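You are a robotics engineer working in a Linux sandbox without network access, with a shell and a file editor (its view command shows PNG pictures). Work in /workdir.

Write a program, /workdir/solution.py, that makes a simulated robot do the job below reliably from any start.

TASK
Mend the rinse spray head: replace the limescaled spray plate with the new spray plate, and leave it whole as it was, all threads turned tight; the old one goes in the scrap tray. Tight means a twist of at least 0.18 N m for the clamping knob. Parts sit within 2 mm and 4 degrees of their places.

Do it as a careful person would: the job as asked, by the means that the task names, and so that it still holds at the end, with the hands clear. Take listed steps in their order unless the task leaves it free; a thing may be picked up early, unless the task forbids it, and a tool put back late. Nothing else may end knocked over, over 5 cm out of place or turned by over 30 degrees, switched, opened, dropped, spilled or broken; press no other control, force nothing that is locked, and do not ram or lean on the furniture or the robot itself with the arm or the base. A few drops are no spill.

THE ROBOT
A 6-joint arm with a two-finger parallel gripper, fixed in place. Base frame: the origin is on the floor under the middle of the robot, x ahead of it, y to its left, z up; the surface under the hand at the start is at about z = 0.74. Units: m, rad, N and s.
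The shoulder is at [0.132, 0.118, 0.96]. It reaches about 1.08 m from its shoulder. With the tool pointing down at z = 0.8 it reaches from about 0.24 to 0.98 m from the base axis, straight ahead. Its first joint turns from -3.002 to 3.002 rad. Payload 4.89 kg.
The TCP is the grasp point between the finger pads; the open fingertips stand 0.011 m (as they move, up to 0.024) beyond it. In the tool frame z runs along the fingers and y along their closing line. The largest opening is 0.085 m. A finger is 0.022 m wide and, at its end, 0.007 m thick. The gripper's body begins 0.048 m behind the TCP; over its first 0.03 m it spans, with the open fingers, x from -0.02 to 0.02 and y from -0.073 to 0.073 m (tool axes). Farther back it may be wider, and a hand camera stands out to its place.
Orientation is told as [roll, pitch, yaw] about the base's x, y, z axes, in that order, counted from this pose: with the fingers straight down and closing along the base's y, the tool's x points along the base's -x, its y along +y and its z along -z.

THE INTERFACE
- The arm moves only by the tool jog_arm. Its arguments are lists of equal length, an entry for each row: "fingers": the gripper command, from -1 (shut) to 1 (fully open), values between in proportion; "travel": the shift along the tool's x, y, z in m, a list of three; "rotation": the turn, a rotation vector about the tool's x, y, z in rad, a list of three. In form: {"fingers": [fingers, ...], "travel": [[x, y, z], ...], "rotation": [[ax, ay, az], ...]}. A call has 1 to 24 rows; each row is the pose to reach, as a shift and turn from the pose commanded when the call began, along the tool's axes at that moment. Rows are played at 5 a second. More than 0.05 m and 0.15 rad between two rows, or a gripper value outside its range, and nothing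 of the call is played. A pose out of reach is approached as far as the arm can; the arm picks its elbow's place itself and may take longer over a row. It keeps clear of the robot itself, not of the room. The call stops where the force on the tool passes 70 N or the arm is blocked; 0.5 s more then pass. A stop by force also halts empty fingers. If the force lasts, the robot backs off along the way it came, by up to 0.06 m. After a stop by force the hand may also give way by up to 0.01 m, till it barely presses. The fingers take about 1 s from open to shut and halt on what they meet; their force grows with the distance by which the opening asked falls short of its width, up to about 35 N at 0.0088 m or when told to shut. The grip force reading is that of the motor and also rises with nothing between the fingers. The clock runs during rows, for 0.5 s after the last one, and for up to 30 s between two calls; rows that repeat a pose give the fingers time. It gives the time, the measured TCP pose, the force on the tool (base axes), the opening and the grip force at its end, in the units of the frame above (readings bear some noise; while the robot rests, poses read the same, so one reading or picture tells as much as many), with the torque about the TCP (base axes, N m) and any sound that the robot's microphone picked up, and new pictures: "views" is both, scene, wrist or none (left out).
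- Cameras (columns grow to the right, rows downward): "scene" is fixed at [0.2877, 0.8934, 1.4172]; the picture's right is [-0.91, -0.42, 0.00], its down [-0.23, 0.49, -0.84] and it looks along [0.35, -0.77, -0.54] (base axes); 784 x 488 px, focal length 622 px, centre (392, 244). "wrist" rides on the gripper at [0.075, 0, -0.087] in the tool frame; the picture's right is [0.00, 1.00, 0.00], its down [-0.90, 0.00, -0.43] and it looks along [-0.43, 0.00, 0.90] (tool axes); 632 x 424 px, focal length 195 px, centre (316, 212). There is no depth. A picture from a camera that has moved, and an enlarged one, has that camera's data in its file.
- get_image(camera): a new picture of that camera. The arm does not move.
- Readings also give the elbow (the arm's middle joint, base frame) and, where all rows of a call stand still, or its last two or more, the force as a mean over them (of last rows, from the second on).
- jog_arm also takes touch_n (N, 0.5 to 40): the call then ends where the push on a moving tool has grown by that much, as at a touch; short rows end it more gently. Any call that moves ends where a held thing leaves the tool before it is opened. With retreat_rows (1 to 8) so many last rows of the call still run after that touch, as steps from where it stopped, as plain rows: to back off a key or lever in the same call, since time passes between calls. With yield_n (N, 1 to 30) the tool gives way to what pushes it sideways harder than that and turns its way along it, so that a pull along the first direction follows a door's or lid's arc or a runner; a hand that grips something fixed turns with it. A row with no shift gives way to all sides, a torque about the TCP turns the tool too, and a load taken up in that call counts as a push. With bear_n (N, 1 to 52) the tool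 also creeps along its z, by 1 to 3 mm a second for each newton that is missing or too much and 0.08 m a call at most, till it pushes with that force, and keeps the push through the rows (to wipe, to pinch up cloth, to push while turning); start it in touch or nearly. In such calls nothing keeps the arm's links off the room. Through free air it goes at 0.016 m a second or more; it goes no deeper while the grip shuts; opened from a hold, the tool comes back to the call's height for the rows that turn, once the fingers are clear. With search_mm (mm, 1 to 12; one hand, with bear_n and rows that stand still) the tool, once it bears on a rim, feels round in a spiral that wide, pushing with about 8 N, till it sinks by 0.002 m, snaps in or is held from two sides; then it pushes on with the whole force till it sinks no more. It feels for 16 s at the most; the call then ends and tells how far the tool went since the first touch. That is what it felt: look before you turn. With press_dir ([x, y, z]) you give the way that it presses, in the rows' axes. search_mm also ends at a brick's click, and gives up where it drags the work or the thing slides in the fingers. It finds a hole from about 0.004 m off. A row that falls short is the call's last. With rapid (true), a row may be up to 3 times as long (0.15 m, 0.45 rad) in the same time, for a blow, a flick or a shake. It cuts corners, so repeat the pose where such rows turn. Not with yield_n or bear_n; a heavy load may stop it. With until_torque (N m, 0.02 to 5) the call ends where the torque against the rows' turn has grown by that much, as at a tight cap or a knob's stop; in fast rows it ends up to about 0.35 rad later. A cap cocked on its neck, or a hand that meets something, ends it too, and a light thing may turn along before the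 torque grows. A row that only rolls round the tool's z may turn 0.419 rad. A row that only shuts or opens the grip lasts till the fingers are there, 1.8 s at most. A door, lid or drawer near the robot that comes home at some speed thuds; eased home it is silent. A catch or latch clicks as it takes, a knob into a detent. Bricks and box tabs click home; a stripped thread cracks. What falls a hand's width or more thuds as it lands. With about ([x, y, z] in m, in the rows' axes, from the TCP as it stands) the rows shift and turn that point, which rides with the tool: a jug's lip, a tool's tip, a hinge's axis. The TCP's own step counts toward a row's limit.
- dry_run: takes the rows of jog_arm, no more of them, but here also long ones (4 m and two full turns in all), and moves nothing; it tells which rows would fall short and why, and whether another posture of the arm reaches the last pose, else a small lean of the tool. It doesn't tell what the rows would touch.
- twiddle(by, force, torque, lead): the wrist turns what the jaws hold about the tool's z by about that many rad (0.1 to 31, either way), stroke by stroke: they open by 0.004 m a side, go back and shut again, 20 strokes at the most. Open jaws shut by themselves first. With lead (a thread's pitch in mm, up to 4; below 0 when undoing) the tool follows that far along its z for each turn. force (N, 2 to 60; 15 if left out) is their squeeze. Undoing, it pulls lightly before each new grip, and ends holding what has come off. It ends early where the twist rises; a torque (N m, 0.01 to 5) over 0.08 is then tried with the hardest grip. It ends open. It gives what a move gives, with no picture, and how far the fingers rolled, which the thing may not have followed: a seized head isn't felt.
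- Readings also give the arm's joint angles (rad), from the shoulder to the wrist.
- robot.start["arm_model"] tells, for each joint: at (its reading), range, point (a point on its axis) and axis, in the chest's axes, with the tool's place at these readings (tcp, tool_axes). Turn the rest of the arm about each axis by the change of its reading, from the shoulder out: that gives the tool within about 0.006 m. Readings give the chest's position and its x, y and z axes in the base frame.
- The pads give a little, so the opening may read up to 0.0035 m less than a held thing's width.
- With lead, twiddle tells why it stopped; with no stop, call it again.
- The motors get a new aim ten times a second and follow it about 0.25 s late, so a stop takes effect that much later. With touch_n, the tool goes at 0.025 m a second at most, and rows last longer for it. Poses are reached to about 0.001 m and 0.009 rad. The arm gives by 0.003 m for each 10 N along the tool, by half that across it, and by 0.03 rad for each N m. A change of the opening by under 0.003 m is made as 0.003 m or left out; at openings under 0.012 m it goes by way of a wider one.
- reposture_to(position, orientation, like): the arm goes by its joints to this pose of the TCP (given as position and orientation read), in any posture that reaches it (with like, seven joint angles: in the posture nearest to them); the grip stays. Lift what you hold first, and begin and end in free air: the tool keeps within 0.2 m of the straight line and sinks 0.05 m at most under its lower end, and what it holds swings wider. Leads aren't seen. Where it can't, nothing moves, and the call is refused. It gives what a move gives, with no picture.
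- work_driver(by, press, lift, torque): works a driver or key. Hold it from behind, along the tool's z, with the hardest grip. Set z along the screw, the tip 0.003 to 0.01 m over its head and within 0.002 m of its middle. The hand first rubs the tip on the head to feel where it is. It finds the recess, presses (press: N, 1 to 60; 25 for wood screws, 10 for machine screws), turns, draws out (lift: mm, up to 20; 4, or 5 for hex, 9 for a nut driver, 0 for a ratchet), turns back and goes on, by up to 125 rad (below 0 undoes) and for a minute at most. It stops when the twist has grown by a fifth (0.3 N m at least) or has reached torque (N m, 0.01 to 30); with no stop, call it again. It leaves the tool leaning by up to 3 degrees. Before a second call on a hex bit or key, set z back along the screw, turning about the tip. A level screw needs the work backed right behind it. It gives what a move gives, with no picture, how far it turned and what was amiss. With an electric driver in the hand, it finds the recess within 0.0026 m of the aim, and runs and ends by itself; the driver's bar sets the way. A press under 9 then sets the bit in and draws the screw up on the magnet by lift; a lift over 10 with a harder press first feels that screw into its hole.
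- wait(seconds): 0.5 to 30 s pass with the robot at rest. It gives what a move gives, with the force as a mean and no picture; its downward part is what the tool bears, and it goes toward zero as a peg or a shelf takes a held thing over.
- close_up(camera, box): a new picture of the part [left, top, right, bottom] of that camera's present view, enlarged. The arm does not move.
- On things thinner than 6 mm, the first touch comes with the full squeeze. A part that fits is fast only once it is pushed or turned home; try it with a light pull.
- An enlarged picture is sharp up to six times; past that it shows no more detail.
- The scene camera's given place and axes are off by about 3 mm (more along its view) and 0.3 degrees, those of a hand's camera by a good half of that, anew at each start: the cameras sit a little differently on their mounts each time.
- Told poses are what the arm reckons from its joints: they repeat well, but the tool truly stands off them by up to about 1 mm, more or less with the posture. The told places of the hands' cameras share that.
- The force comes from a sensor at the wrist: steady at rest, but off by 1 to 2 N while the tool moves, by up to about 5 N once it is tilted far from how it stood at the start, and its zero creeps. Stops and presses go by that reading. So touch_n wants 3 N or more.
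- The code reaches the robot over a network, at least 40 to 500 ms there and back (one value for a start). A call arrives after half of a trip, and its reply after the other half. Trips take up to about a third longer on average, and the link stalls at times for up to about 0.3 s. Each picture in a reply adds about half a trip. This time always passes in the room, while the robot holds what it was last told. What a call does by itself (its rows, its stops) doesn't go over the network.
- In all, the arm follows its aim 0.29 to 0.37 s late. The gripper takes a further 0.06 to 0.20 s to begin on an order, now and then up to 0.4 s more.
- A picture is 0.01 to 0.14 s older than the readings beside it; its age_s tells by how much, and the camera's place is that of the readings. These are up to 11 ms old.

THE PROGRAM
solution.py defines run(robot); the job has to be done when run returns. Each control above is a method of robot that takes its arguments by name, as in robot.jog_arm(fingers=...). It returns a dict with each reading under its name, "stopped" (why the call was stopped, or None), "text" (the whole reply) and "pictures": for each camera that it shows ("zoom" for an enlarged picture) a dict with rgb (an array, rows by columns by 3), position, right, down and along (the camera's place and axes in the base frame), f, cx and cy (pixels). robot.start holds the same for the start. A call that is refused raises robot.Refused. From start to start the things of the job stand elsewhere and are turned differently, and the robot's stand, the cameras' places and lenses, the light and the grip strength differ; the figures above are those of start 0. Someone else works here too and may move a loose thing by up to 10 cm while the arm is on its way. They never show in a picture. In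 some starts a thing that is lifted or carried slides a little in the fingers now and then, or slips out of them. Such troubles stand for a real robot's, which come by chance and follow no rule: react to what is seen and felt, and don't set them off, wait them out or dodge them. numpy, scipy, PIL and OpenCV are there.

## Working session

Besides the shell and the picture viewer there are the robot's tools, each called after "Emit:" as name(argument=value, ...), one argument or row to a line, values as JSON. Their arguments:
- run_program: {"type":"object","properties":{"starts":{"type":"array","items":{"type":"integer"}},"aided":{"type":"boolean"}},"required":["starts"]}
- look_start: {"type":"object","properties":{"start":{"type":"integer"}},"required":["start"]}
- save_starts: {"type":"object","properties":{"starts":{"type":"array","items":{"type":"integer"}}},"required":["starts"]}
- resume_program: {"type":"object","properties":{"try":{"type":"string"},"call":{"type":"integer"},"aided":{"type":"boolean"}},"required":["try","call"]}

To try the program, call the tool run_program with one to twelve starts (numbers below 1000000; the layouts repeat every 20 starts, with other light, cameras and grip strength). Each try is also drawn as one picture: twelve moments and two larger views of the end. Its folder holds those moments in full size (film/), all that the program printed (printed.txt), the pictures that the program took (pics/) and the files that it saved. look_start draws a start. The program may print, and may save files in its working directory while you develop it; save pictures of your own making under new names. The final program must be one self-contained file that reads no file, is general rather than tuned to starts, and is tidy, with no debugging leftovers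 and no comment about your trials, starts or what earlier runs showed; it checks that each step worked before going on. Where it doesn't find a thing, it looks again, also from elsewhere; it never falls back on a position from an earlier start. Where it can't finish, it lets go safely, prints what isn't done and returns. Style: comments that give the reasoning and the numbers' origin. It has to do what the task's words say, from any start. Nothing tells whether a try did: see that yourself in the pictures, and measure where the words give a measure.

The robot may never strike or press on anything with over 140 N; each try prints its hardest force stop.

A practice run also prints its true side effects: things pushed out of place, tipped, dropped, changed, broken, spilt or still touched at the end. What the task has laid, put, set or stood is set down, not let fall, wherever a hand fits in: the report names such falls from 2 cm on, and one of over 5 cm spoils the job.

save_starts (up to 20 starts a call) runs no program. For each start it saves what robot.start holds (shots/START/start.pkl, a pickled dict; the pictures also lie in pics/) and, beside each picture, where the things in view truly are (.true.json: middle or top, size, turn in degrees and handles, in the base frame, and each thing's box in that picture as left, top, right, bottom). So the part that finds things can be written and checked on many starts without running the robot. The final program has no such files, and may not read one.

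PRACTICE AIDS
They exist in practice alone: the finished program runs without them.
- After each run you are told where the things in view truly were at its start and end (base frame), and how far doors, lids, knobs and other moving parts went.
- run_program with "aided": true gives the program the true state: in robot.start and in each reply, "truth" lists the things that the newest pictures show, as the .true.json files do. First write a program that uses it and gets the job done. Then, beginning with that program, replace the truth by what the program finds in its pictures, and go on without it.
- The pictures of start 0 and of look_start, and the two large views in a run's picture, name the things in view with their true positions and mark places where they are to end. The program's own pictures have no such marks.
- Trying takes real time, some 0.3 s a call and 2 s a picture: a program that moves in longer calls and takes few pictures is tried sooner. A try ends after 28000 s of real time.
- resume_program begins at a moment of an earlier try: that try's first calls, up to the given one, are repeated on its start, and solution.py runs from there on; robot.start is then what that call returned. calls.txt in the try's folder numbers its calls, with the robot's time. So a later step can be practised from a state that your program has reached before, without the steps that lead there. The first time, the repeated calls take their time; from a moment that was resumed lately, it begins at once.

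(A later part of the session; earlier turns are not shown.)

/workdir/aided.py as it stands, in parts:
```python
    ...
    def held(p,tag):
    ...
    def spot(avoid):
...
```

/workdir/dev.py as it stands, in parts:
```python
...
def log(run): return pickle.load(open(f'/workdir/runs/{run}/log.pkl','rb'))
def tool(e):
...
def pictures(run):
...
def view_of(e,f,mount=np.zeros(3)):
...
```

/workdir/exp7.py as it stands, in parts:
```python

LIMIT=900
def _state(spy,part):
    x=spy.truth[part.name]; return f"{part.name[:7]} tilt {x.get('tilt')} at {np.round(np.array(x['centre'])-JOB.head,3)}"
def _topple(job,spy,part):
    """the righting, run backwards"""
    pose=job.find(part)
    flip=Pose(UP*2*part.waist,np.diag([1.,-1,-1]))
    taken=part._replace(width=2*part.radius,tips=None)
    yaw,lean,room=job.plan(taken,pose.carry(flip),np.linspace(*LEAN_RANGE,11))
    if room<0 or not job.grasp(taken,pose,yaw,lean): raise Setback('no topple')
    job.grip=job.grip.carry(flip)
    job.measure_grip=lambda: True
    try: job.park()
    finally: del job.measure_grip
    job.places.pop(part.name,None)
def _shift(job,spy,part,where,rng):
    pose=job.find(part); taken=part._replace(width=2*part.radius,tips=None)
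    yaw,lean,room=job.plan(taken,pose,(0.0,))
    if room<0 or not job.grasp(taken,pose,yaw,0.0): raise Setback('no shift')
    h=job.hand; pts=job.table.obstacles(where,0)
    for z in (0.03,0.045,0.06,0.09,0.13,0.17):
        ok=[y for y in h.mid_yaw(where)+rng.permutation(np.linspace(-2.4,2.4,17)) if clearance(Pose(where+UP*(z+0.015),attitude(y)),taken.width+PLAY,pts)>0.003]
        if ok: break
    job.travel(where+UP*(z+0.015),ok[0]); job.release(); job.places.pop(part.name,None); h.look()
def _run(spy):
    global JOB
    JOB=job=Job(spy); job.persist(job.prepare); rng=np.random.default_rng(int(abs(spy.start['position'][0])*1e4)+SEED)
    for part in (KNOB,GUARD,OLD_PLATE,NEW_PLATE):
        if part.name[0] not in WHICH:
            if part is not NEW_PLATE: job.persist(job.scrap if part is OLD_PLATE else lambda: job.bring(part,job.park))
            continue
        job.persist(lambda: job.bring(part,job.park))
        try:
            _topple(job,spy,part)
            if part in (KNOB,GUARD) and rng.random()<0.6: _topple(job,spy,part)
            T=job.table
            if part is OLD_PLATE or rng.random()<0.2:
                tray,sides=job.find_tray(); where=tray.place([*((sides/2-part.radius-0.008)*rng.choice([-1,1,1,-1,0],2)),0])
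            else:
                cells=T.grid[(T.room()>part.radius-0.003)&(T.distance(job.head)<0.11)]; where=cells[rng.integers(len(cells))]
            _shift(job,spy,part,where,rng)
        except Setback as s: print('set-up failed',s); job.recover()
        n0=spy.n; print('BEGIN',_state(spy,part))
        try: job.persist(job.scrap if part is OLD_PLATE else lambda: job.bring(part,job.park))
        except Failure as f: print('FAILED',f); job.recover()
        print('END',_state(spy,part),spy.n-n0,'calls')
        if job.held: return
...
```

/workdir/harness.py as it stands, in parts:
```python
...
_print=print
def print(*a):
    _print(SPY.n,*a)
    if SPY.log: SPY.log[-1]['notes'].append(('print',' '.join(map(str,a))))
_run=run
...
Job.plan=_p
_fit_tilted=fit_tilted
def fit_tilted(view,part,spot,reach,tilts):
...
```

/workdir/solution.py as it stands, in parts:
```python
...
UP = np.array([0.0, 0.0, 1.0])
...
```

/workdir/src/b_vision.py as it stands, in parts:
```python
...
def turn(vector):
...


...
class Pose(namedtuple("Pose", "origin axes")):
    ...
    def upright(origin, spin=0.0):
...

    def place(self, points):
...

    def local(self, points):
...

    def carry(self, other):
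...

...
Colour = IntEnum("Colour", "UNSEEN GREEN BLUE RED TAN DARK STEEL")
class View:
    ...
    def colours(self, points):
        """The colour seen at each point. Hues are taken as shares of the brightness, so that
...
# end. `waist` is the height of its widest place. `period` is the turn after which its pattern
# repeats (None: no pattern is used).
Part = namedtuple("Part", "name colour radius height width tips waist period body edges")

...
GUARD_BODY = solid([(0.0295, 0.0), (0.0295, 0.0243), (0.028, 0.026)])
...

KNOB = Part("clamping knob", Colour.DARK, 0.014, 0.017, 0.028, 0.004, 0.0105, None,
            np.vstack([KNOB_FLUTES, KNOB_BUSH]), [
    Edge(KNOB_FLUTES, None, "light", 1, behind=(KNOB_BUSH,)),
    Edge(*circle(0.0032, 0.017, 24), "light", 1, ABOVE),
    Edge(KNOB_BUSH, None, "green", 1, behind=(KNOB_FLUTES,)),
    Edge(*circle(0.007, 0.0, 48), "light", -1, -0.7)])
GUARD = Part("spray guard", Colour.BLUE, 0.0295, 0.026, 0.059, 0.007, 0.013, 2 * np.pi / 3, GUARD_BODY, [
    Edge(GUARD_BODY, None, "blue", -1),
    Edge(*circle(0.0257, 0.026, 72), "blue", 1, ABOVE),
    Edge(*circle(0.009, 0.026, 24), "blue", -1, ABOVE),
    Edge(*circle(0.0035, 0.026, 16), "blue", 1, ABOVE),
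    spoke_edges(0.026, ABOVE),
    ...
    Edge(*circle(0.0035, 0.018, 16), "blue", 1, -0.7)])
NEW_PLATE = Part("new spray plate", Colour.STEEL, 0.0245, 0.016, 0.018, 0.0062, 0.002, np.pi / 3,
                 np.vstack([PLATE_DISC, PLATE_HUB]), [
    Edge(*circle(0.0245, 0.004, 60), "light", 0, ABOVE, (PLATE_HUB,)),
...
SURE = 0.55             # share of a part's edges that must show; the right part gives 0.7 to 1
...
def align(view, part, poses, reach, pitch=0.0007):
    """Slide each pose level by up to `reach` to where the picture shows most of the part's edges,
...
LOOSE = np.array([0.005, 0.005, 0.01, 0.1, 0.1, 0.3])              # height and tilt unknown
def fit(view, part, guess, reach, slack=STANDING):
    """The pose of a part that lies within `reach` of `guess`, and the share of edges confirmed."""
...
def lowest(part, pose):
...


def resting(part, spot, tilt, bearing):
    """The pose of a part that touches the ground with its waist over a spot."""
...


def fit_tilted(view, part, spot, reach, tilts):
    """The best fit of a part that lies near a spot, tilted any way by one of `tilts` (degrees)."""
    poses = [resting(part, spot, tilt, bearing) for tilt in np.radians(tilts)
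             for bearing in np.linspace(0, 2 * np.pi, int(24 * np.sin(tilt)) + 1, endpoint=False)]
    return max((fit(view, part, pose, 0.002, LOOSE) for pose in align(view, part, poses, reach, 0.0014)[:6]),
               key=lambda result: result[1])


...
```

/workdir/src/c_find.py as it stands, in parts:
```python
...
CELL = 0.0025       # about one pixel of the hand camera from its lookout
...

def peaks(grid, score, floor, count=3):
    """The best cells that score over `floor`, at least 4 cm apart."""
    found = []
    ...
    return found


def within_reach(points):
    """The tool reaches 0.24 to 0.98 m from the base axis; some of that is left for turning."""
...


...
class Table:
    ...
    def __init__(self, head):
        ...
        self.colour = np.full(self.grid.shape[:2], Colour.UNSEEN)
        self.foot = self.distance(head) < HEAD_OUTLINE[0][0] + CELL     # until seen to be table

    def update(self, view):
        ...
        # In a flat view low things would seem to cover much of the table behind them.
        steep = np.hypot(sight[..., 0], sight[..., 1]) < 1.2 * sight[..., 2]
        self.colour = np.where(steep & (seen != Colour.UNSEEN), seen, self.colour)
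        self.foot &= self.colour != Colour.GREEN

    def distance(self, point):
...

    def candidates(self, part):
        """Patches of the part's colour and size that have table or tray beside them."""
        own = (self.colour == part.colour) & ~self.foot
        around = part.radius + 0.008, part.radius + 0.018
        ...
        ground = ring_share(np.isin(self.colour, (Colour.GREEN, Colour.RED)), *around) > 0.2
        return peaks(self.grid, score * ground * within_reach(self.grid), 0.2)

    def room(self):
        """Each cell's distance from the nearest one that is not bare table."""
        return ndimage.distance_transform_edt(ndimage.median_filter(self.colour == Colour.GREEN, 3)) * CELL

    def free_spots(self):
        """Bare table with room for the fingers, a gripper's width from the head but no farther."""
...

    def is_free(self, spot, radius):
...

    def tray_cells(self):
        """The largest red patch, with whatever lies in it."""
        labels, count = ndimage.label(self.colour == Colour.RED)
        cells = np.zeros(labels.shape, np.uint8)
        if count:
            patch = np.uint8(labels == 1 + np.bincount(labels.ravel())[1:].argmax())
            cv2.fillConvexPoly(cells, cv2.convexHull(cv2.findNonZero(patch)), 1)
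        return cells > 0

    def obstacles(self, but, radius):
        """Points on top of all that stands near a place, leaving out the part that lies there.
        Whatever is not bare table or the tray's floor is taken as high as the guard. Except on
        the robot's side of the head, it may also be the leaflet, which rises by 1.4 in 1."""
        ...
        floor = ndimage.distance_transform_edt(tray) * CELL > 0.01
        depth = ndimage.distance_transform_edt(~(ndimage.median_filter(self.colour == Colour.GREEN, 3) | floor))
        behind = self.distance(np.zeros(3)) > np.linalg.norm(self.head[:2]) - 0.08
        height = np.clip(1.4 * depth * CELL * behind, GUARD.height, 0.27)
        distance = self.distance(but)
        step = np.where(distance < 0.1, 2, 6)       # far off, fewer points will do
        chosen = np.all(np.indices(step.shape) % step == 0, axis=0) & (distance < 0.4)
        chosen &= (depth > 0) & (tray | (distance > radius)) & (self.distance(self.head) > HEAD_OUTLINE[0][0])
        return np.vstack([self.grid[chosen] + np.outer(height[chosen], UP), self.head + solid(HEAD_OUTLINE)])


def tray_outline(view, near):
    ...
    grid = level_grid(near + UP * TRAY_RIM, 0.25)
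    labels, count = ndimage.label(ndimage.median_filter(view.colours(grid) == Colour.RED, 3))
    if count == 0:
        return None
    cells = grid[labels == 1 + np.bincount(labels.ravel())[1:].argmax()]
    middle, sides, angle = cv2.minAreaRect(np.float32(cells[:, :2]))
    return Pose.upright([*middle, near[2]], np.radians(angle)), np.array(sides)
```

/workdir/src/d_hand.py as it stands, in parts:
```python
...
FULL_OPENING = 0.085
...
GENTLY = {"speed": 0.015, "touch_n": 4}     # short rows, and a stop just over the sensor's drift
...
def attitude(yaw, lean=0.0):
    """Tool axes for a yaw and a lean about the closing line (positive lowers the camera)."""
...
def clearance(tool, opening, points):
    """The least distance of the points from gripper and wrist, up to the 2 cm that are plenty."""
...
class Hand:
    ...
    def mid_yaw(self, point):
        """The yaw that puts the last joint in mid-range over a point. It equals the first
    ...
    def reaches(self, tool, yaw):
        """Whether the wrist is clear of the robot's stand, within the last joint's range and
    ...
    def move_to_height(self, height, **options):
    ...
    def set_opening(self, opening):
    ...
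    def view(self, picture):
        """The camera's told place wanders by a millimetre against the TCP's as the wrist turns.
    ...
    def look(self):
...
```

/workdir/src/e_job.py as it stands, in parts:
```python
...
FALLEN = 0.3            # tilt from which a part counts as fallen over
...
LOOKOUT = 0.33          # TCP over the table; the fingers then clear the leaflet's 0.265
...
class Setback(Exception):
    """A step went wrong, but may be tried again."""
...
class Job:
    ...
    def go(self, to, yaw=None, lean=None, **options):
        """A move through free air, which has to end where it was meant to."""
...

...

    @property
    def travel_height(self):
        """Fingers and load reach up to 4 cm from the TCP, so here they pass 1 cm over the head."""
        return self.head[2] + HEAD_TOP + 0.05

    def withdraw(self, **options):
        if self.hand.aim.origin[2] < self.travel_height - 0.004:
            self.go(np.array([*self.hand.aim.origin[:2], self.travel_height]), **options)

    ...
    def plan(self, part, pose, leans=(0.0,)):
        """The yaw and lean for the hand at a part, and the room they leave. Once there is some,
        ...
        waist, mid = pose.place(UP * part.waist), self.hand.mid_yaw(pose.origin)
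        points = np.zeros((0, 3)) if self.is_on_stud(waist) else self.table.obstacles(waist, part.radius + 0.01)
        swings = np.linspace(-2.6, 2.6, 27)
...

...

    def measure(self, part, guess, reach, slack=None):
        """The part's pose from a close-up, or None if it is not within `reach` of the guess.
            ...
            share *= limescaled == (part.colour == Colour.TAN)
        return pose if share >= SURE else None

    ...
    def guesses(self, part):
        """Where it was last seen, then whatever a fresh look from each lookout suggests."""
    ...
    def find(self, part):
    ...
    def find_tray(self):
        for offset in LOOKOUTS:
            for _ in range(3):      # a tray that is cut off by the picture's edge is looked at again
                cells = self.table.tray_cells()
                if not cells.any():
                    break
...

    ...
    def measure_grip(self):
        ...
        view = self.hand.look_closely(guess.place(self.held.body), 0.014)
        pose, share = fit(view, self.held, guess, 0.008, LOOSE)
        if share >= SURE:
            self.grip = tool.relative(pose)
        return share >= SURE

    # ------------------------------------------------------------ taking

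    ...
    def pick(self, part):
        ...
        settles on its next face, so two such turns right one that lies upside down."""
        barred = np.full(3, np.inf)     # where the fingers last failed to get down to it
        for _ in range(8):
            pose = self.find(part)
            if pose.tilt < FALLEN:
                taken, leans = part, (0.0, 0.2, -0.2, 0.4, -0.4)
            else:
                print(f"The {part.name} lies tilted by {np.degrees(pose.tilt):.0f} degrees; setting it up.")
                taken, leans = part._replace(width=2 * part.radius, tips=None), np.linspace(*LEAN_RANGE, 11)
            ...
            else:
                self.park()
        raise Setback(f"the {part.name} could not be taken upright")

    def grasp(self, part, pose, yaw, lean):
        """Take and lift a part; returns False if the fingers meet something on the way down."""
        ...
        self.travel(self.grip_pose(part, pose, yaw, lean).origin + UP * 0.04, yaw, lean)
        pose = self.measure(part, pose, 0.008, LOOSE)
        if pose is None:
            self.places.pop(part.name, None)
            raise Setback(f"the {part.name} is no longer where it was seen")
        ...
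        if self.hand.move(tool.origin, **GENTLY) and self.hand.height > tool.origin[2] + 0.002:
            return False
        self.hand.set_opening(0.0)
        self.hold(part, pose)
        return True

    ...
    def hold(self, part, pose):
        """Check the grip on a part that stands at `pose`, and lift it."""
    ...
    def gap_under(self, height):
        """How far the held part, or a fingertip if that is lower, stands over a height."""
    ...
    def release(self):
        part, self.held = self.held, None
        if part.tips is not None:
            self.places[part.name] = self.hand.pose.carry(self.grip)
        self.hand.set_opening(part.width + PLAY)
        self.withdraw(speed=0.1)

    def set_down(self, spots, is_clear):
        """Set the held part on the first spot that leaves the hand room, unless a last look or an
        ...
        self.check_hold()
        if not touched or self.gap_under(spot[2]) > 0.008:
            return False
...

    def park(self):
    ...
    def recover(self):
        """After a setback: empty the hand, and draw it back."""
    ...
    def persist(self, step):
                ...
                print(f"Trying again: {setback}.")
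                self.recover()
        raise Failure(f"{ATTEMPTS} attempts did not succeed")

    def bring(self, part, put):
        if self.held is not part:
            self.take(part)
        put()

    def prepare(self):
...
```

View /workdir/my/m.png

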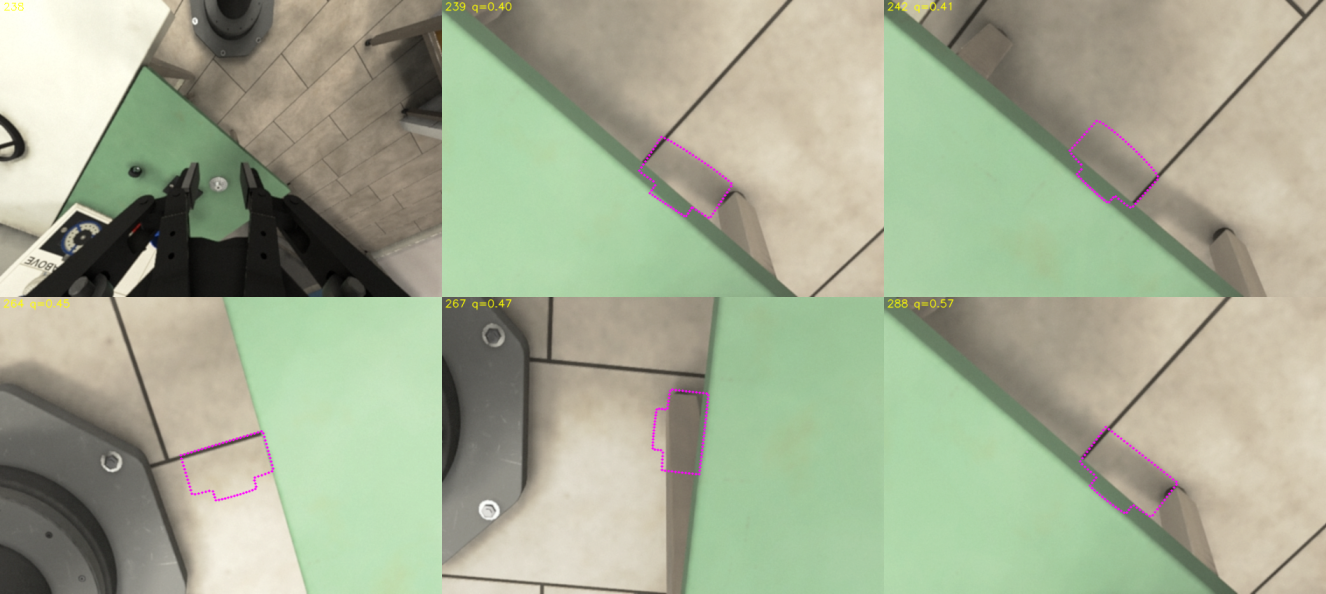

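```bash
cd /workdir && python rep.py f 019_start105 | awk '{n=($1=="plan"||$1==">>")?$2:$1} n>=194 && n<=220' | cut -c1-150 | uniq | head -30; python rep.py e 019_start105 | awk '$1>=190 && $1<=340' | cut -c1-220;  python rep.py c 019_start116 720 744 | cut -c1-200; python rep.py f 019_start116 | awk '{n=($1=="plan"||$1==">>")?$2:$1} n>=714 && n<=735' | grep -v 'plan 72[2-9]\|plan 73' | cut -c1-150 | head -30
```

```text
194 find/inspect/measure spray gu fit q=0.10 err [-11.5   6.9  16.5] tilt 0.0/90 spin 16 inhand [-23.1  10.6 204.5]
194 find/inspect/measure spray gu fallen q=0.90 err [-0.8 -0.3 -1.6] tilt 90.1/90 spin 31 inhand [ -4.4  -7.  173.4]
   >> 194 The spray guard lies tilted by 90 degrees; setting it up.
   plan 194 spray [-2.201 -0.35  -0.002 11.   ]
197 pick/grasp/measure spray gu fit q=0.90 err [0.4 1.2 0.2] tilt 90.5/90 spin -30 inhand [-25.6   0.4  41.9]
202 park/set_down/measure_grip spray gu fit q=0.31 err [-1.3  0.8  3.1] tilt 88.8/90 spin -29 inhand [-14.9   0.1   6.9]
   plan 202 spray [-0.4   -0.8    0.005  1.   ]
   plan 202 spray [-0.4   -0.8    0.008  1.   ]
   plan 202 spray [-1.2   -0.8   -0.001  1.   ]
   plan 202 spray [-1.4   -0.8    0.002  1.   ]
   plan 202 spray [ 1.2   -0.8    0.004  1.   ]
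   plan 202 spray [-0.4   -0.8    0.017  1.   ]
   plan 202 spray [-0.6   -0.8    0.017  1.   ]
   plan 202 spray [-1.2   -0.8    0.008  1.   ]
   plan 202 spray [-1.6   -0.8    0.012  1.   ]
   plan 202 spray [-1.8   -0.8    0.016  1.   ]
206 park/set_down/measure_grip spray gu fit q=0.33 err [-2.4 -0.2  3. ] tilt 62.8/116 spin -20 inhand [-15.2   0.1   7.2]
   plan 216 spray [0.   0.   0.02 1.  ]
220 find/inspect/measure spray gu fit q=0.49 err [-1.3 -0.9 -1. ] tilt 0.1/180 spin -53 inhand [  1.   -6.  205.5]
220 find/inspect/measure spray gu fallen q=0.90 err [-0.7 -0.9 -1.5] tilt 179.1/180 spin 6 inhand [  1.8  -5.8 178.9]
   >> 220 The spray guard lies tilted by 179 degrees; setting it up.
   plan 220 spray [-0.2    0.7    0.012 11.   ]
203 jog_arm bring:spray/take/pick/park/set_down/carry_to/travel t=463.8 spray guar [0.469, 0.127, 0.938]->[0.584, 0.287, 0.939] rel [-1. -1.  8.]->[-1.  1.  8.] tilt 90->116 w=0.0583 
209 jog_arm bring:spray/take/pick/park/set_down/release t=475.1 spray guar [0.584, 0.286, 0.771]->[0.602, 0.285, 0.753] rel [-0.  0.  9.]->[-26.   2.   9.] tilt 116->180 w=0.0713 
229 jog_arm bring:spray/take/pick/park/set_down/carry_to/travel t=524.3 spray guar [0.602, 0.285, 0.934]->[0.478, 0.128, 0.942] rel [ 5.  1. 13.]->[ 5. -0. 12.] tilt 180->97 w=0.0576 
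235 jog_arm bring:spray/take/pick/park/set_down/release t=535.6 spray guar [0.478, 0.128, 0.771]->[0.475, 0.124, 0.77] rel [ 5. -1. 11.]->[ 1. -1.  8.] tilt 97->90 w=0.0716 
250 jog_arm bring:spray/take/pick/draw_clear t=569.5 spray guar [0.475, 0.124, 0.769]->[0.466, 0.125, 0.771] rel [ 1. -0. 54.]->[-8. -1. 54.] tilt 90->81 w=0.0 
251 jog_arm bring:spray/take/pick/draw_clear/withdraw t=571.4 spray guar [0.466, 0.125, 0.771]->[0.473, 0.123, 0.77] rel [-8. -1. 54.]->[-16.  -3. 174.] tilt 81->90 w=0.0 
264 jog_arm bring:spray/take/pick/draw_clear t=600.0 spray guar [0.472, 0.123, 0.769]->[0.462, 0.124, 0.771] rel [ 2.  0. 54.]->[-7. -1. 54.] tilt 90->81 w=0.0 
265 jog_arm bring:spray/take/pick/draw_clear/withdraw t=601.9 spray guar [0.462, 0.124, 0.771]->[0.497, 0.103, 0.77] rel [-7. -1. 54.]->[-43. -20. 174.] tilt 81->90 w=0.0 
266 jog_arm bring:spray/take/pick/find/guesses/survey/camera_to/travel t=603.8 spray guar [0.497, 0.103, 0.77]->[0.502, 0.1, 0.77] rel [-43. -20. 174.]->[-48. -22. 298.] tilt 90->90 w=0.0 
277 jog_arm bring:spray/take/pick/draw_clear t=628.1 spray guar [0.502, 0.1, 0.77]->[0.499, 0.102, 0.769] rel [-0.  1. 67.]->[ 4.  3. 53.] tilt 90->90 w=0.0 stopped in row 8: the force on the tool changed by as much as w
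278 jog_arm bring:spray/take/pick/draw_clear t=630.4 spray guar [0.499, 0.102, 0.769]->[0.49, 0.105, 0.77] rel [ 4.  3. 53.]->[-6. -0. 54.] tilt 90->85 w=0.0 
279 jog_arm bring:spray/take/pick/draw_clear/withdraw t=632.3 spray guar [0.49, 0.105, 0.77]->[0.442, 0.139, 0.77] rel [-6. -0. 54.]->[ 44.  31. 174.] tilt 85->90 w=0.0 
280 jog_arm bring:spray/take/pick/find/guesses/survey/camera_to/travel t=634.2 spray guar [0.442, 0.139, 0.77]->[0.428, 0.149, 0.77] rel [ 44.  31. 174.]->[ 59.  40. 298.] tilt 90->90 w=0.0 
292 jog_arm bring:spray/take/pick/draw_clear t=660.1 spray guar [0.428, 0.149, 0.769]->[0.439, 0.15, 0.771] rel [ 2.  0. 55.]->[11.  1. 53.] tilt 90->102 w=0.0 
293 jog_arm bring:spray/take/pick/draw_clear/withdraw t=662.0 spray guar [0.439, 0.15, 0.771]->[0.433, 0.145, 0.77] rel [11.  1. 53.]->[ 16.  -5. 175.] tilt 102->90 w=0.0 
306 jog_arm bring:spray/take/pick/draw_clear t=690.9 spray guar [0.433, 0.145, 0.769]->[0.443, 0.146, 0.771] rel [ 1.  1. 53.]->[12. -0. 55.] tilt 90->103 w=0.0 
307 jog_arm bring:spray/take/pick/draw_clear/withdraw t=692.8 spray guar [0.443, 0.146, 0.771]->[0.44, 0.138, 0.77] rel [12. -0. 55.]->[ 14.  -7. 174.] tilt 103->90 w=0.0 
322 jog_arm bring:spray/take/pick/draw_clear t=724.2 spray guar [0.441, 0.138, 0.769]->[0.45, 0.14, 0.771] rel [ 1.  1. 54.]->[12. -0. 54.] tilt 90->103 w=0.0 
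323 jog_arm bring:spray/take/pick/draw_clear/withdraw t=726.1 spray guar [0.45, 0.14, 0.771]->[0.417, 0.152, 0.77] rel [12. -0. 54.]->[ 44.  12. 174.] tilt 103->90 w=0.0 
336 jog_arm bring:spray/take/pick/draw_clear t=758.1 spray guar [0.416, 0.153, 0.769]->[0.426, 0.153, 0.771] rel [ 1. -1. 55.]->[11.  1. 53.] tilt 90->100 w=0.0 
337 jog_arm bring:spray/take/pick/draw_clear/withdraw t=759.9 spray guar [0.426, 0.153, 0.771]->[0.272, 0.163, 0.068] rel [11.  1. 53.]->[165.  19. 876.] tilt 100->104 w=0.0 
338 jog_arm bring:spray/take/pick/find/guesses/survey/camera_to/travel t=761.8 spray guar [0.272, 0.163, 0.068]->[0.171, 0.145, 0.059] rel [165.  19. 876.]->[ 265.    7. 1009.] tilt 104->180 w=0.0 
720 jog_a pick/grasp 1421.0 [0.5524, 0.1307, 0.7759] [0.3, -0.2, 0.8] -0.05 0.0588 j7 -0.326   
721 jog_a hold/withdraw 1424.8 [0.552, 0.1311, 0.946] [0.4, -0.5, 0.6] -0.09 0.0588 j7 -0.326   
722 close set_down/measure_grip 1424.8 [0.552, 0.1311, 0.946] [0.4, -0.5, 0.6] -0.09 0.0588 j7 -0.326   
723 jog_a carry_to/travel 1430.1 [0.4933, 0.3747, 0.9456] [0.0, -0.5, -0.5] 0.03 0.0588 j7 0.216   
724 jog_a carry_to/travel 1432.3 [0.4927, 0.3743, 0.8251] [-0.7, -0.3, 0.0] 0.02 0.0588 j7 0.216   
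725 get_i set_down/look_around 1432.3 [0.4927, 0.3743, 0.8251] [-0.7, -0.3, 0.0] 0.02 0.0588 j7 0.216   
726 close set_down/measure_grip 1432.3 [0.4927, 0.3743, 0.8251] [-0.7, -0.3, 0.0] 0.02 0.0588 j7 0.216   
727 jog_a park/set_down 1434.4 [0.4926, 0.3741, 0.7947] [0.2, -0.7, -0.2] 0.06 0.0588 j7 0.216   
728 jog_a park/set_down 1436.5 [0.4933, 0.3745, 0.78] [-0.3, 0.1, 1.2] 0.0 0.0588 j7 0.216 {'touch_n': 4} stopped in row 7: the force on the tool changed by as much as was asked; the commanded pose no
729 close set_down/measure_grip 1436.5 [0.4933, 0.3745, 0.78] [-0.3, 0.1, 1.2] 0.0 0.0588 j7 0.216   
730 jog_a travel/withdraw 1440.9 [0.4937, 0.3747, 0.9456] [0.5, -0.5, -0.8] 0.04 0.0584 j7 0.216   
731 jog_a carry_to/travel 1442.0 [0.4927, 0.3749, 0.9454] [0.2, -0.1, -0.4] 0.0 0.0584 j7 0.216   
732 jog_a carry_to/travel 1444.2 [0.4925, 0.3745, 0.8254] [-0.1, 0.1, -0.3] -0.02 0.058 j7 0.208   
733 get_i set_down/look_around 1444.2 [0.4925, 0.3745, 0.8254] [-0.1, 0.1, -0.3] -0.02 0.058 j7 0.208   
734 close set_down/measure_grip 1444.2 [0.4925, 0.3745, 0.8254] [-0.1, 0.1, -0.3] -0.02 0.058 j7 0.208   
735 jog_a park/set_down 1446.4 [0.4924, 0.3744, 0.7946] [-0.8, -0.4, -0.3] 0.03 0.058 j7 0.208   
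736 jog_a park/set_down 1448.4 [0.4925, 0.3744, 0.7816] [-0.3, 0.2, 0.9] 0.0 0.058 j7 0.208 {'touch_n': 4} stopped in row 7: the force on the tool changed by as much as was asked; the commanded pose n
737 close set_down/measure_grip 1448.4 [0.4925, 0.3744, 0.7816] [-0.3, 0.2, 0.9] 0.0 0.058 j7 0.208   
738 jog_a travel/withdraw 1452.6 [0.4929, 0.3744, 0.9456] [-0.4, -0.4, -0.7] 0.0 0.058 j7 0.208   
739 jog_a carry_to/travel 1453.7 [0.493, 0.3746, 0.9457] [-0.5, -0.6, -0.7] 0.02 0.058 j7 0.216   
740 jog_a carry_to/travel 1455.9 [0.4935, 0.3747, 0.8248] [0.1, -0.1, -0.2] 0.01 0.0575 j7 0.216   
741 get_i set_down/look_around 1455.9 [0.4935, 0.3747, 0.8248] [0.1, -0.1, -0.2] 0.01 0.0575 j7 0.216   
742 close set_down/measure_grip 1455.9 [0.4935, 0.3747, 0.8248] [0.1, -0.1, -0.2] 0.01 0.0575 j7 0.216   
743 jog_a park/set_down 1458.1 [0.4932, 0.3748, 0.7954] [-0.1, -0.4, -0.2] 0.03 0.0575 j7 0.216   
744 jog_a park/set_down 1460.1 [0.4934, 0.3747, 0.784] [0.3, -0.4, 0.2] 0.06 0.0575 j7 0.216 {'touch_n': 4} stopped in row 7: the force on the tool changed by as much as was asked; the commanded pose 
714 find/inspect/measure spray gu fit q=0.05 err [-7.5  4.7 17.4] tilt 0.0/90 spin -54 inhand [ -8.1  18.2 205.8]
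714 find/inspect/measure spray gu fallen q=0.63 err [-0.5  0.   1.4] tilt 90.6/90 spin 29 inhand [ 10.1   6.9 176.6]
   >> 714 The spray guard lies tilted by 91 degrees; setting it up.
   plan 714 spray [ 0.533 -0.65   0.005 11.   ]
717 pick/grasp/measure spray gu fit q=1.00 err [-0.5  0.1  0.2] tilt 90.1/90 spin 30 inhand [-13.    0.5  47.1]
722 park/set_down/measure_grip spray gu fit q=0.30 err [10.1 -2.4 -6.3] tilt 85.7/128 spin -42 inhand [12.4 -2.9 20.5]
726 park/set_down/measure_grip spray gu fit q=0.19 err [  4.9  -4.6 -12.4] tilt 11.8/51 spin -55 inhand [ 6.9 -3.1 14.5]
729 park/set_down/measure_grip spray gu fit q=0.02 err [ 2.7 -5.5 -7.1] tilt 12.7/51 spin -34 inhand [ 5.6 -5.8 18.8]
734 park/set_down/measure_grip spray gu fit q=0.12 err [ 10.5  -6.2 -18.4] tilt 14.9/51 spin -43 inhand [13.8 -5.9 10.2]
```

```bash
cd /workdir && cat > ed.py <<'E'
def sub(f,a,b,n=1):
    s=open(f).read(); assert s.count(a)==n,(f,a,s.count(a)); open(f,'w').write(s.replace(a,b))
V='src/b_vision.py'; C='src/c_find.py'; D='src/d_hand.py'; J='src/e_job.py'
E
python - <<'E'
from ed import *
# ---- vision
sub(V,'''# repeats (None: no pattern is used).
Part = namedtuple("Part", "name colour radius height width tips waist period body edges")''',
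'''# repeats (None: no pattern is used). `falls` are the tilts, in degrees, at which it may come to
# rest on a flat top: on its side, on the edges of hub and disc, or upside down.
Part = namedtuple("Part", "name colour radius height width tips waist period falls body edges")''')
sub(V,"0.028, 0.004, 0.0105, None,\n","0.028, 0.004, 0.0105, None, (90, 180),\n")
sub(V,"0.059, 0.007, 0.013, 2 * np.pi / 3, GUARD_BODY, [","0.059, 0.007, 0.013, 2 * np.pi / 3, (90, 180),\n             GUARD_BODY, [")
sub(V,"0.0062, 0.002, np.pi / 3,\n","0.0062, 0.002, np.pi / 3, (143, 180),\n")
s=open(V).read(); i=s.index('def fit_tilted')
s=s[:i]+'''def pivoted(part, pose, rotation):
    """A part's pose after a turn about its waist."""
    axes = turn(rotation) @ pose.axes
    return Pose(pose.place(UP * part.waist) - axes[:, 2] * part.waist, axes)


def fit_best(view, part, guesses, reach):
    """The best fit from several guesses; a coarse search picks the six that are worth refining."""
    return max((fit(view, part, pose, 0.002, LOOSE) for pose in align(view, part, guesses, reach, 0.0014)[:6]),
               key=lambda result: result[1])


def fit_tilted(view, part, spot, reach, tilts):
    """The best fit of a part that lies near a spot, tilted any way by one of `tilts` (degrees)."""
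    return fit_best(view, part, [
        resting(part, spot, tilt, bearing) for tilt in np.radians(tilts)
        for bearing in np.linspace(0, 2 * np.pi, int(24 * np.sin(tilt)) + 1, endpoint=False)], reach)


def fit_any_way(view, part, guess, reach):
    """Like `fit`, for a part that may have fallen over or, failing that, lean on something."""
    standing, share = fit(view, part, guess, reach)
    fallen, its_share = fit_tilted(view, part, guess.origin, reach, part.falls)
    if max(share, its_share) < SURE:
        return fit_tilted(view, part, guess.origin, reach, (12, 28, 45, 65, 100, 115, 130, 150, 165))
    return (fallen, its_share) if its_share > share + 0.03 else (standing, share)
'''
open(V,'w').write(s)
# ---- table
sub(C,'''def peaks(grid''','''def hull_of(mask):
    """The cells within the convex hull of the set ones."""
    cells = np.zeros(mask.shape, np.uint8)
    if mask.any():
        cv2.fillConvexPoly(cells, cv2.convexHull(cv2.findNonZero(np.uint8(mask))), 1)
    return cells > 0


def largest_patch(mask):
    labels, count = ndimage.label(mask)
    return labels == 1 + np.bincount(labels.ravel())[1:].argmax() if count else mask


def peaks(grid''')
sub(C,'''        self.foot = self.distance(head)''','''        self.sight = np.zeros(self.grid.shape) + UP     # and the direction from which it was seen
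        self.foot = self.distance(head)''')
sub(C,'''        steep = np.hypot(sight[..., 0], sight[..., 1]) < 1.2 * sight[..., 2]
        self.colour = np.where(steep & (seen != Colour.UNSEEN), seen, self.colour)
''','''        fresh = (seen != Colour.UNSEEN) & (np.hypot(sight[..., 0], sight[..., 1]) < 1.2 * sight[..., 2])
        self.colour[fresh] = seen[fresh]
        self.sight[fresh] = sight[fresh] / np.linalg.norm(sight[fresh], axis=1, keepdims=True)
''')
sub(C,'''    def candidates(self, part):
        """Patches of the part's colour and size that have table or tray beside them."""
''','''    @property
    def bare(self):
        return ndimage.median_filter(self.colour == Colour.GREEN, 3)

    def candidates(self, part):
        """Patches of the part's colour and size that have table or tray beside them. Those beyond
        the table's edge are most likely floor, and come last."""
''')
sub(C,'''        return peaks(self.grid, score * ground * within_reach(self.grid), 0.2)
''','''        score *= ground * within_reach(self.grid) * np.where(hull_of(self.bare), 1, 0.4)
        return peaks(self.grid, score, 0.2)
''')
sub(C,"ndimage.distance_transform_edt(ndimage.median_filter(self.colour == Colour.GREEN, 3)) * CELL","ndimage.distance_transform_edt(self.bare) * CELL")
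sub(C,'''        labels, count = ndimage.label(self.colour == Colour.RED)
        cells = np.zeros(labels.shape, np.uint8)
        if count:
            patch = np.uint8(labels == 1 + np.bincount(labels.ravel())[1:].argmax())
            cv2.fillConvexPoly(cells, cv2.convexHull(cv2.findNonZero(patch)), 1)
        return cells > 0
''','''        return hull_of(largest_patch(self.colour == Colour.RED))
''')
sub(C,'''    def obstacles(self, but, radius):
        """Points on top of all that stands near a place, leaving out the part that lies there.
        Whatever''','''    def obstacles(self, waist, radius):
        """Points on top of all that stands near a part, leaving out the cells that it hid itself.
        Whatever''')
sub(C,"~(ndimage.median_filter(self.colour == Colour.GREEN, 3) | floor))","~(self.bare | floor))")
sub(C,'''        distance = self.distance(but)
''','''        distance = self.distance(waist)
        own = (np.linalg.norm(np.cross(self.sight, waist - self.grid), axis=-1) < radius + 0.01) & ~tray
''')
sub(C,"(depth > 0) & (tray | (distance > radius)) & ","(depth > 0) & ~own & ")
sub(C,'''    labels, count = ndimage.label(ndimage.median_filter(view.colours(grid) == Colour.RED, 3))
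    if count == 0:
        return None
    cells = grid[labels == 1 + np.bincount(labels.ravel())[1:].argmax()]
''','''    cells = grid[largest_patch(ndimage.median_filter(view.colours(grid) == Colour.RED, 3))]
    if len(cells) == 0:
        return None
''')
# ---- job
sub(J,"self.table.obstacles(waist, part.radius + 0.01)","self.table.obstacles(waist, part.radius)",2)
sub(J,"def measure(self, part, guess, reach, slack=None):","def measure(self, part, guess, reach, slack=None, sure=SURE):")
sub(J,"        return pose if share >= SURE else None","        return pose if share >= sure else None")
sub(J,'''        pose, share = fit(view, self.held, guess, 0.008, LOOSE)
        if share >= SURE:
''','''        pose, share = fit(view, self.held, guess, 0.008, LOOSE)
        if share < SURE:        # it may have swung round between the pads
            swings = np.outer(np.radians(np.arange(-180, 180, 15)), tool.axes[:, 1])
            pose, share = fit_best(view, self.held, [pivoted(self.held, guess, swing) for swing in swings], 0.012)
        if share >= SURE:
''')
sub(J,'''        barred = np.full(3, np.inf)     # where the fingers last failed to get down to it
        for _ in range(8):
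            pose = self.find(part)
''','''        barred = np.full(3, np.inf)     # where the fingers last failed to get down to it
        bore = np.zeros(3)              # where its bore pointed when it was last put down
        for _ in range(8):
            pose = self.find(part)
            if part is GUARD and pose.axes[:, 2] @ bore < -0.8:     # on its side, it looks alike either way round
                pose = pivoted(part, pose, UP * np.pi)
''')
sub(J,'''            else:
                self.park()
        raise Setback(f"the {part.name} could not''','''            else:
                self.park()
                bore = self.hand.pose.axes @ self.grip.axes[:, 2] * [1, 1, 0]
        raise Setback(f"the {part.name} could not''')
sub(J,'''        pose = self.measure(part, pose, 0.008, LOOSE)
        if pose is None:
            self.places.pop''','''        # From there a part of it may be hidden; if it lies just where it was seen, less will do.
        pose = self.measure(part, pose, 0.008, LOOSE) or self.measure(part, pose, 0.001, LOOSE, sure=0.33)
        if pose is None:
            self.places.pop''')
sub(J,'''            return False
        self.hand.set_opening(0.0)
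        self.hold(part, pose)''','''            return False
        # That gives the full squeeze. Shutting further, empty fingers would grow into the table.
        self.hand.set_opening(part.width - 0.013)
        self.hold(part, pose)''')
sub(J,'''        if part.tips is not None:
            self.places[part.name] = self.hand.pose.carry(self.grip)
''','''        pose = self.hand.pose.carry(self.grip)
        self.places[part.name] = pose if pose.tilt < FALLEN else Pose.upright([*pose.origin[:2], lowest(part, pose)])
''')
sub(J,"def set_down(self, spots, is_clear):","def set_down(self, spots, is_clear, gap=0.008):")
sub(J,"self.gap_under(spot[2]) > 0.008:","self.gap_under(spot[2]) > gap:")
sub(J,'''        for _ in range(3):
            if self.set_down(self.table.free_spots(), lambda spot: self.table.is_free(spot, self.held.radius + 0.008)):
''','''        radius = self.held.radius + 0.008
        for gap in (0.008, 0.008, 0.02):    # an early touch each time: the part sits lower than it seems
            if self.set_down(self.table.free_spots(), lambda spot: self.table.is_free(spot, radius), gap):
''')
sub(J,'''        self.recover()
        if not self.held:
            self.hand.opening = FULL_OPENING
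            self.hand.move_to_height(max(self.hand.height, self.head[2] + LOOKOUT))
''','''        self.recover()
        if self.held:       # no proper place was found, so it is lowered until it rests on something
            self.hand.move_to_height(self.head[2], **GENTLY)
            self.held = None
            self.recover()
        self.hand.opening = FULL_OPENING
        self.hand.move_to_height(max(self.hand.height, self.head[2] + LOOKOUT))
''')
sub('harness.py','''    _print(SPY.n,*a)
''','''    if not str(a[0]).startswith('The ') or 'mended' in a[0]: _print(SPY.n,*a)
''')
s=open('harness.py').read(); i=s.index('_fit_tilted=fit_tilted')
s=s[:i]+'''_fit_best=fit_best
def fit_best(view,part,guesses,reach):
    n=len(SPY.log[-1]['notes']); pose,q=_fit_best(view,part,guesses,reach); del SPY.log[-1]['notes'][n:]
    SPY.log[-1]['notes'].append(('fallen',part.name,pose.origin.tolist(),pose.axes.tolist(),float(q),[*guesses[0].place(UP*part.waist)[:2],lowest(part,guesses[0])],None,reach,None,(view.told.local(view.camera.origin)).tolist()))
    return pose,q
'''
open('harness.py','w').write(s)
# test set-up: plates are tipped by a steep drop
sub('exp7.py','''def _run(spy):''','''def _tip_plate(job,spy,part,where,rng):
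    h=job.hand; pose=job.find(part); yaw,lean,room=job.plan(part,pose,(0.4,))
    if room<0 or not job.grasp(part,pose,yaw,lean): raise Setback('no tip')
    pts=job.table.obstacles(where,0); ok=[]
    for z in (0.09,0.11,0.13,0.16,0.19):
        for y in h.mid_yaw(where)+rng.permutation(np.linspace(-2.4,2.4,17)):
            t=Pose(where+UP*z,attitude(y,-1.55))
            if all(h.reaches(Pose(where+UP*zz,t.axes),y) for zz in (z,0.3)) and clearance(t,0.05,np.vstack([pts]))>0.0 and abs(np.sin(y-h.mid_yaw(where)))>0.5: ok.append(y)
        if ok: break
    if not ok: raise Setback('no tip place')
    job.go(np.array([*h.aim.origin[:2],job.head[2]+0.3])); job.go(where+UP*0.3,ok[0],-1.55); job.go(where+UP*z)
    job.held=None; job.places.pop(part.name,None); h.set_opening(0.085); job.go(where+UP*0.3); job.go(where+UP*0.3,lean=0.0); h.look()
def _run(spy):''')
sub('exp7.py','''            _topple(job,spy,part)
            if part in''','''            if part in (KNOB,GUARD): _topple(job,spy,part)
            else: _tip_plate(job,spy,part,job.table.free_spots()[0],rng); print('tipped',_state(spy,part))
            if part in''')
sub('exp7.py',"            _shift(job,spy,part,where,rng)\n","            if spy.truth[part.name].get('tilt',0)>20: _shift(job,spy,part,where,rng)\n")
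sub('exp7.py',"LIMIT=900","LIMIT=750")
E
cat src/*.py harness.py exp7.py > solution.py; python -c "import ast;ast.parse(open('solution.py').read())"; python - <<'E'
from dev import *
# offline: pivot search on the failed in-hand views
for run,ns in (('019_start116',(722,726)),('019_start105',(202,206))):
    L=log(run); P={e['n']:f for e,k,f in pictures(run)}
    for n in ns:
        e=L[n-1]; nt=[x for x in e['notes'] if x[0]=='fit'][0]; v=view_of(e,P[n],np.array(nt[9])); g=Pose(np.array(nt[5]),np.array(nt[6])); t=time.time()
        p,q=fit_best(v,GUARD,[pivoted(GUARD,g,s) for s in np.outer(np.radians(np.arange(-180,180,15)),tool(e).axes[:,1])],0.012)
        x=e['truth'][GUARD.name]; print(run,n,round(q,2),np.degrees(p.tilt).round(),x['tilt'],(p.place(UP*0.013)-x['centre']).round(4),round(time.time()-t,1))
E
```

```text
019_start116 722 0.83 130.0 128 [-0.0008  0.0003 -0.0007] 2.3
019_start116 726 0.37 171.0 51 [ 0.0006 -0.     -0.0004] 2.3
019_start105 202 0.69 90.0 90 [ 0.0008 -0.0002 -0.0002] 1.2
019_start105 206 0.73 116.0 116 [ 0.0003 -0.0002 -0.0005] 1.5
```

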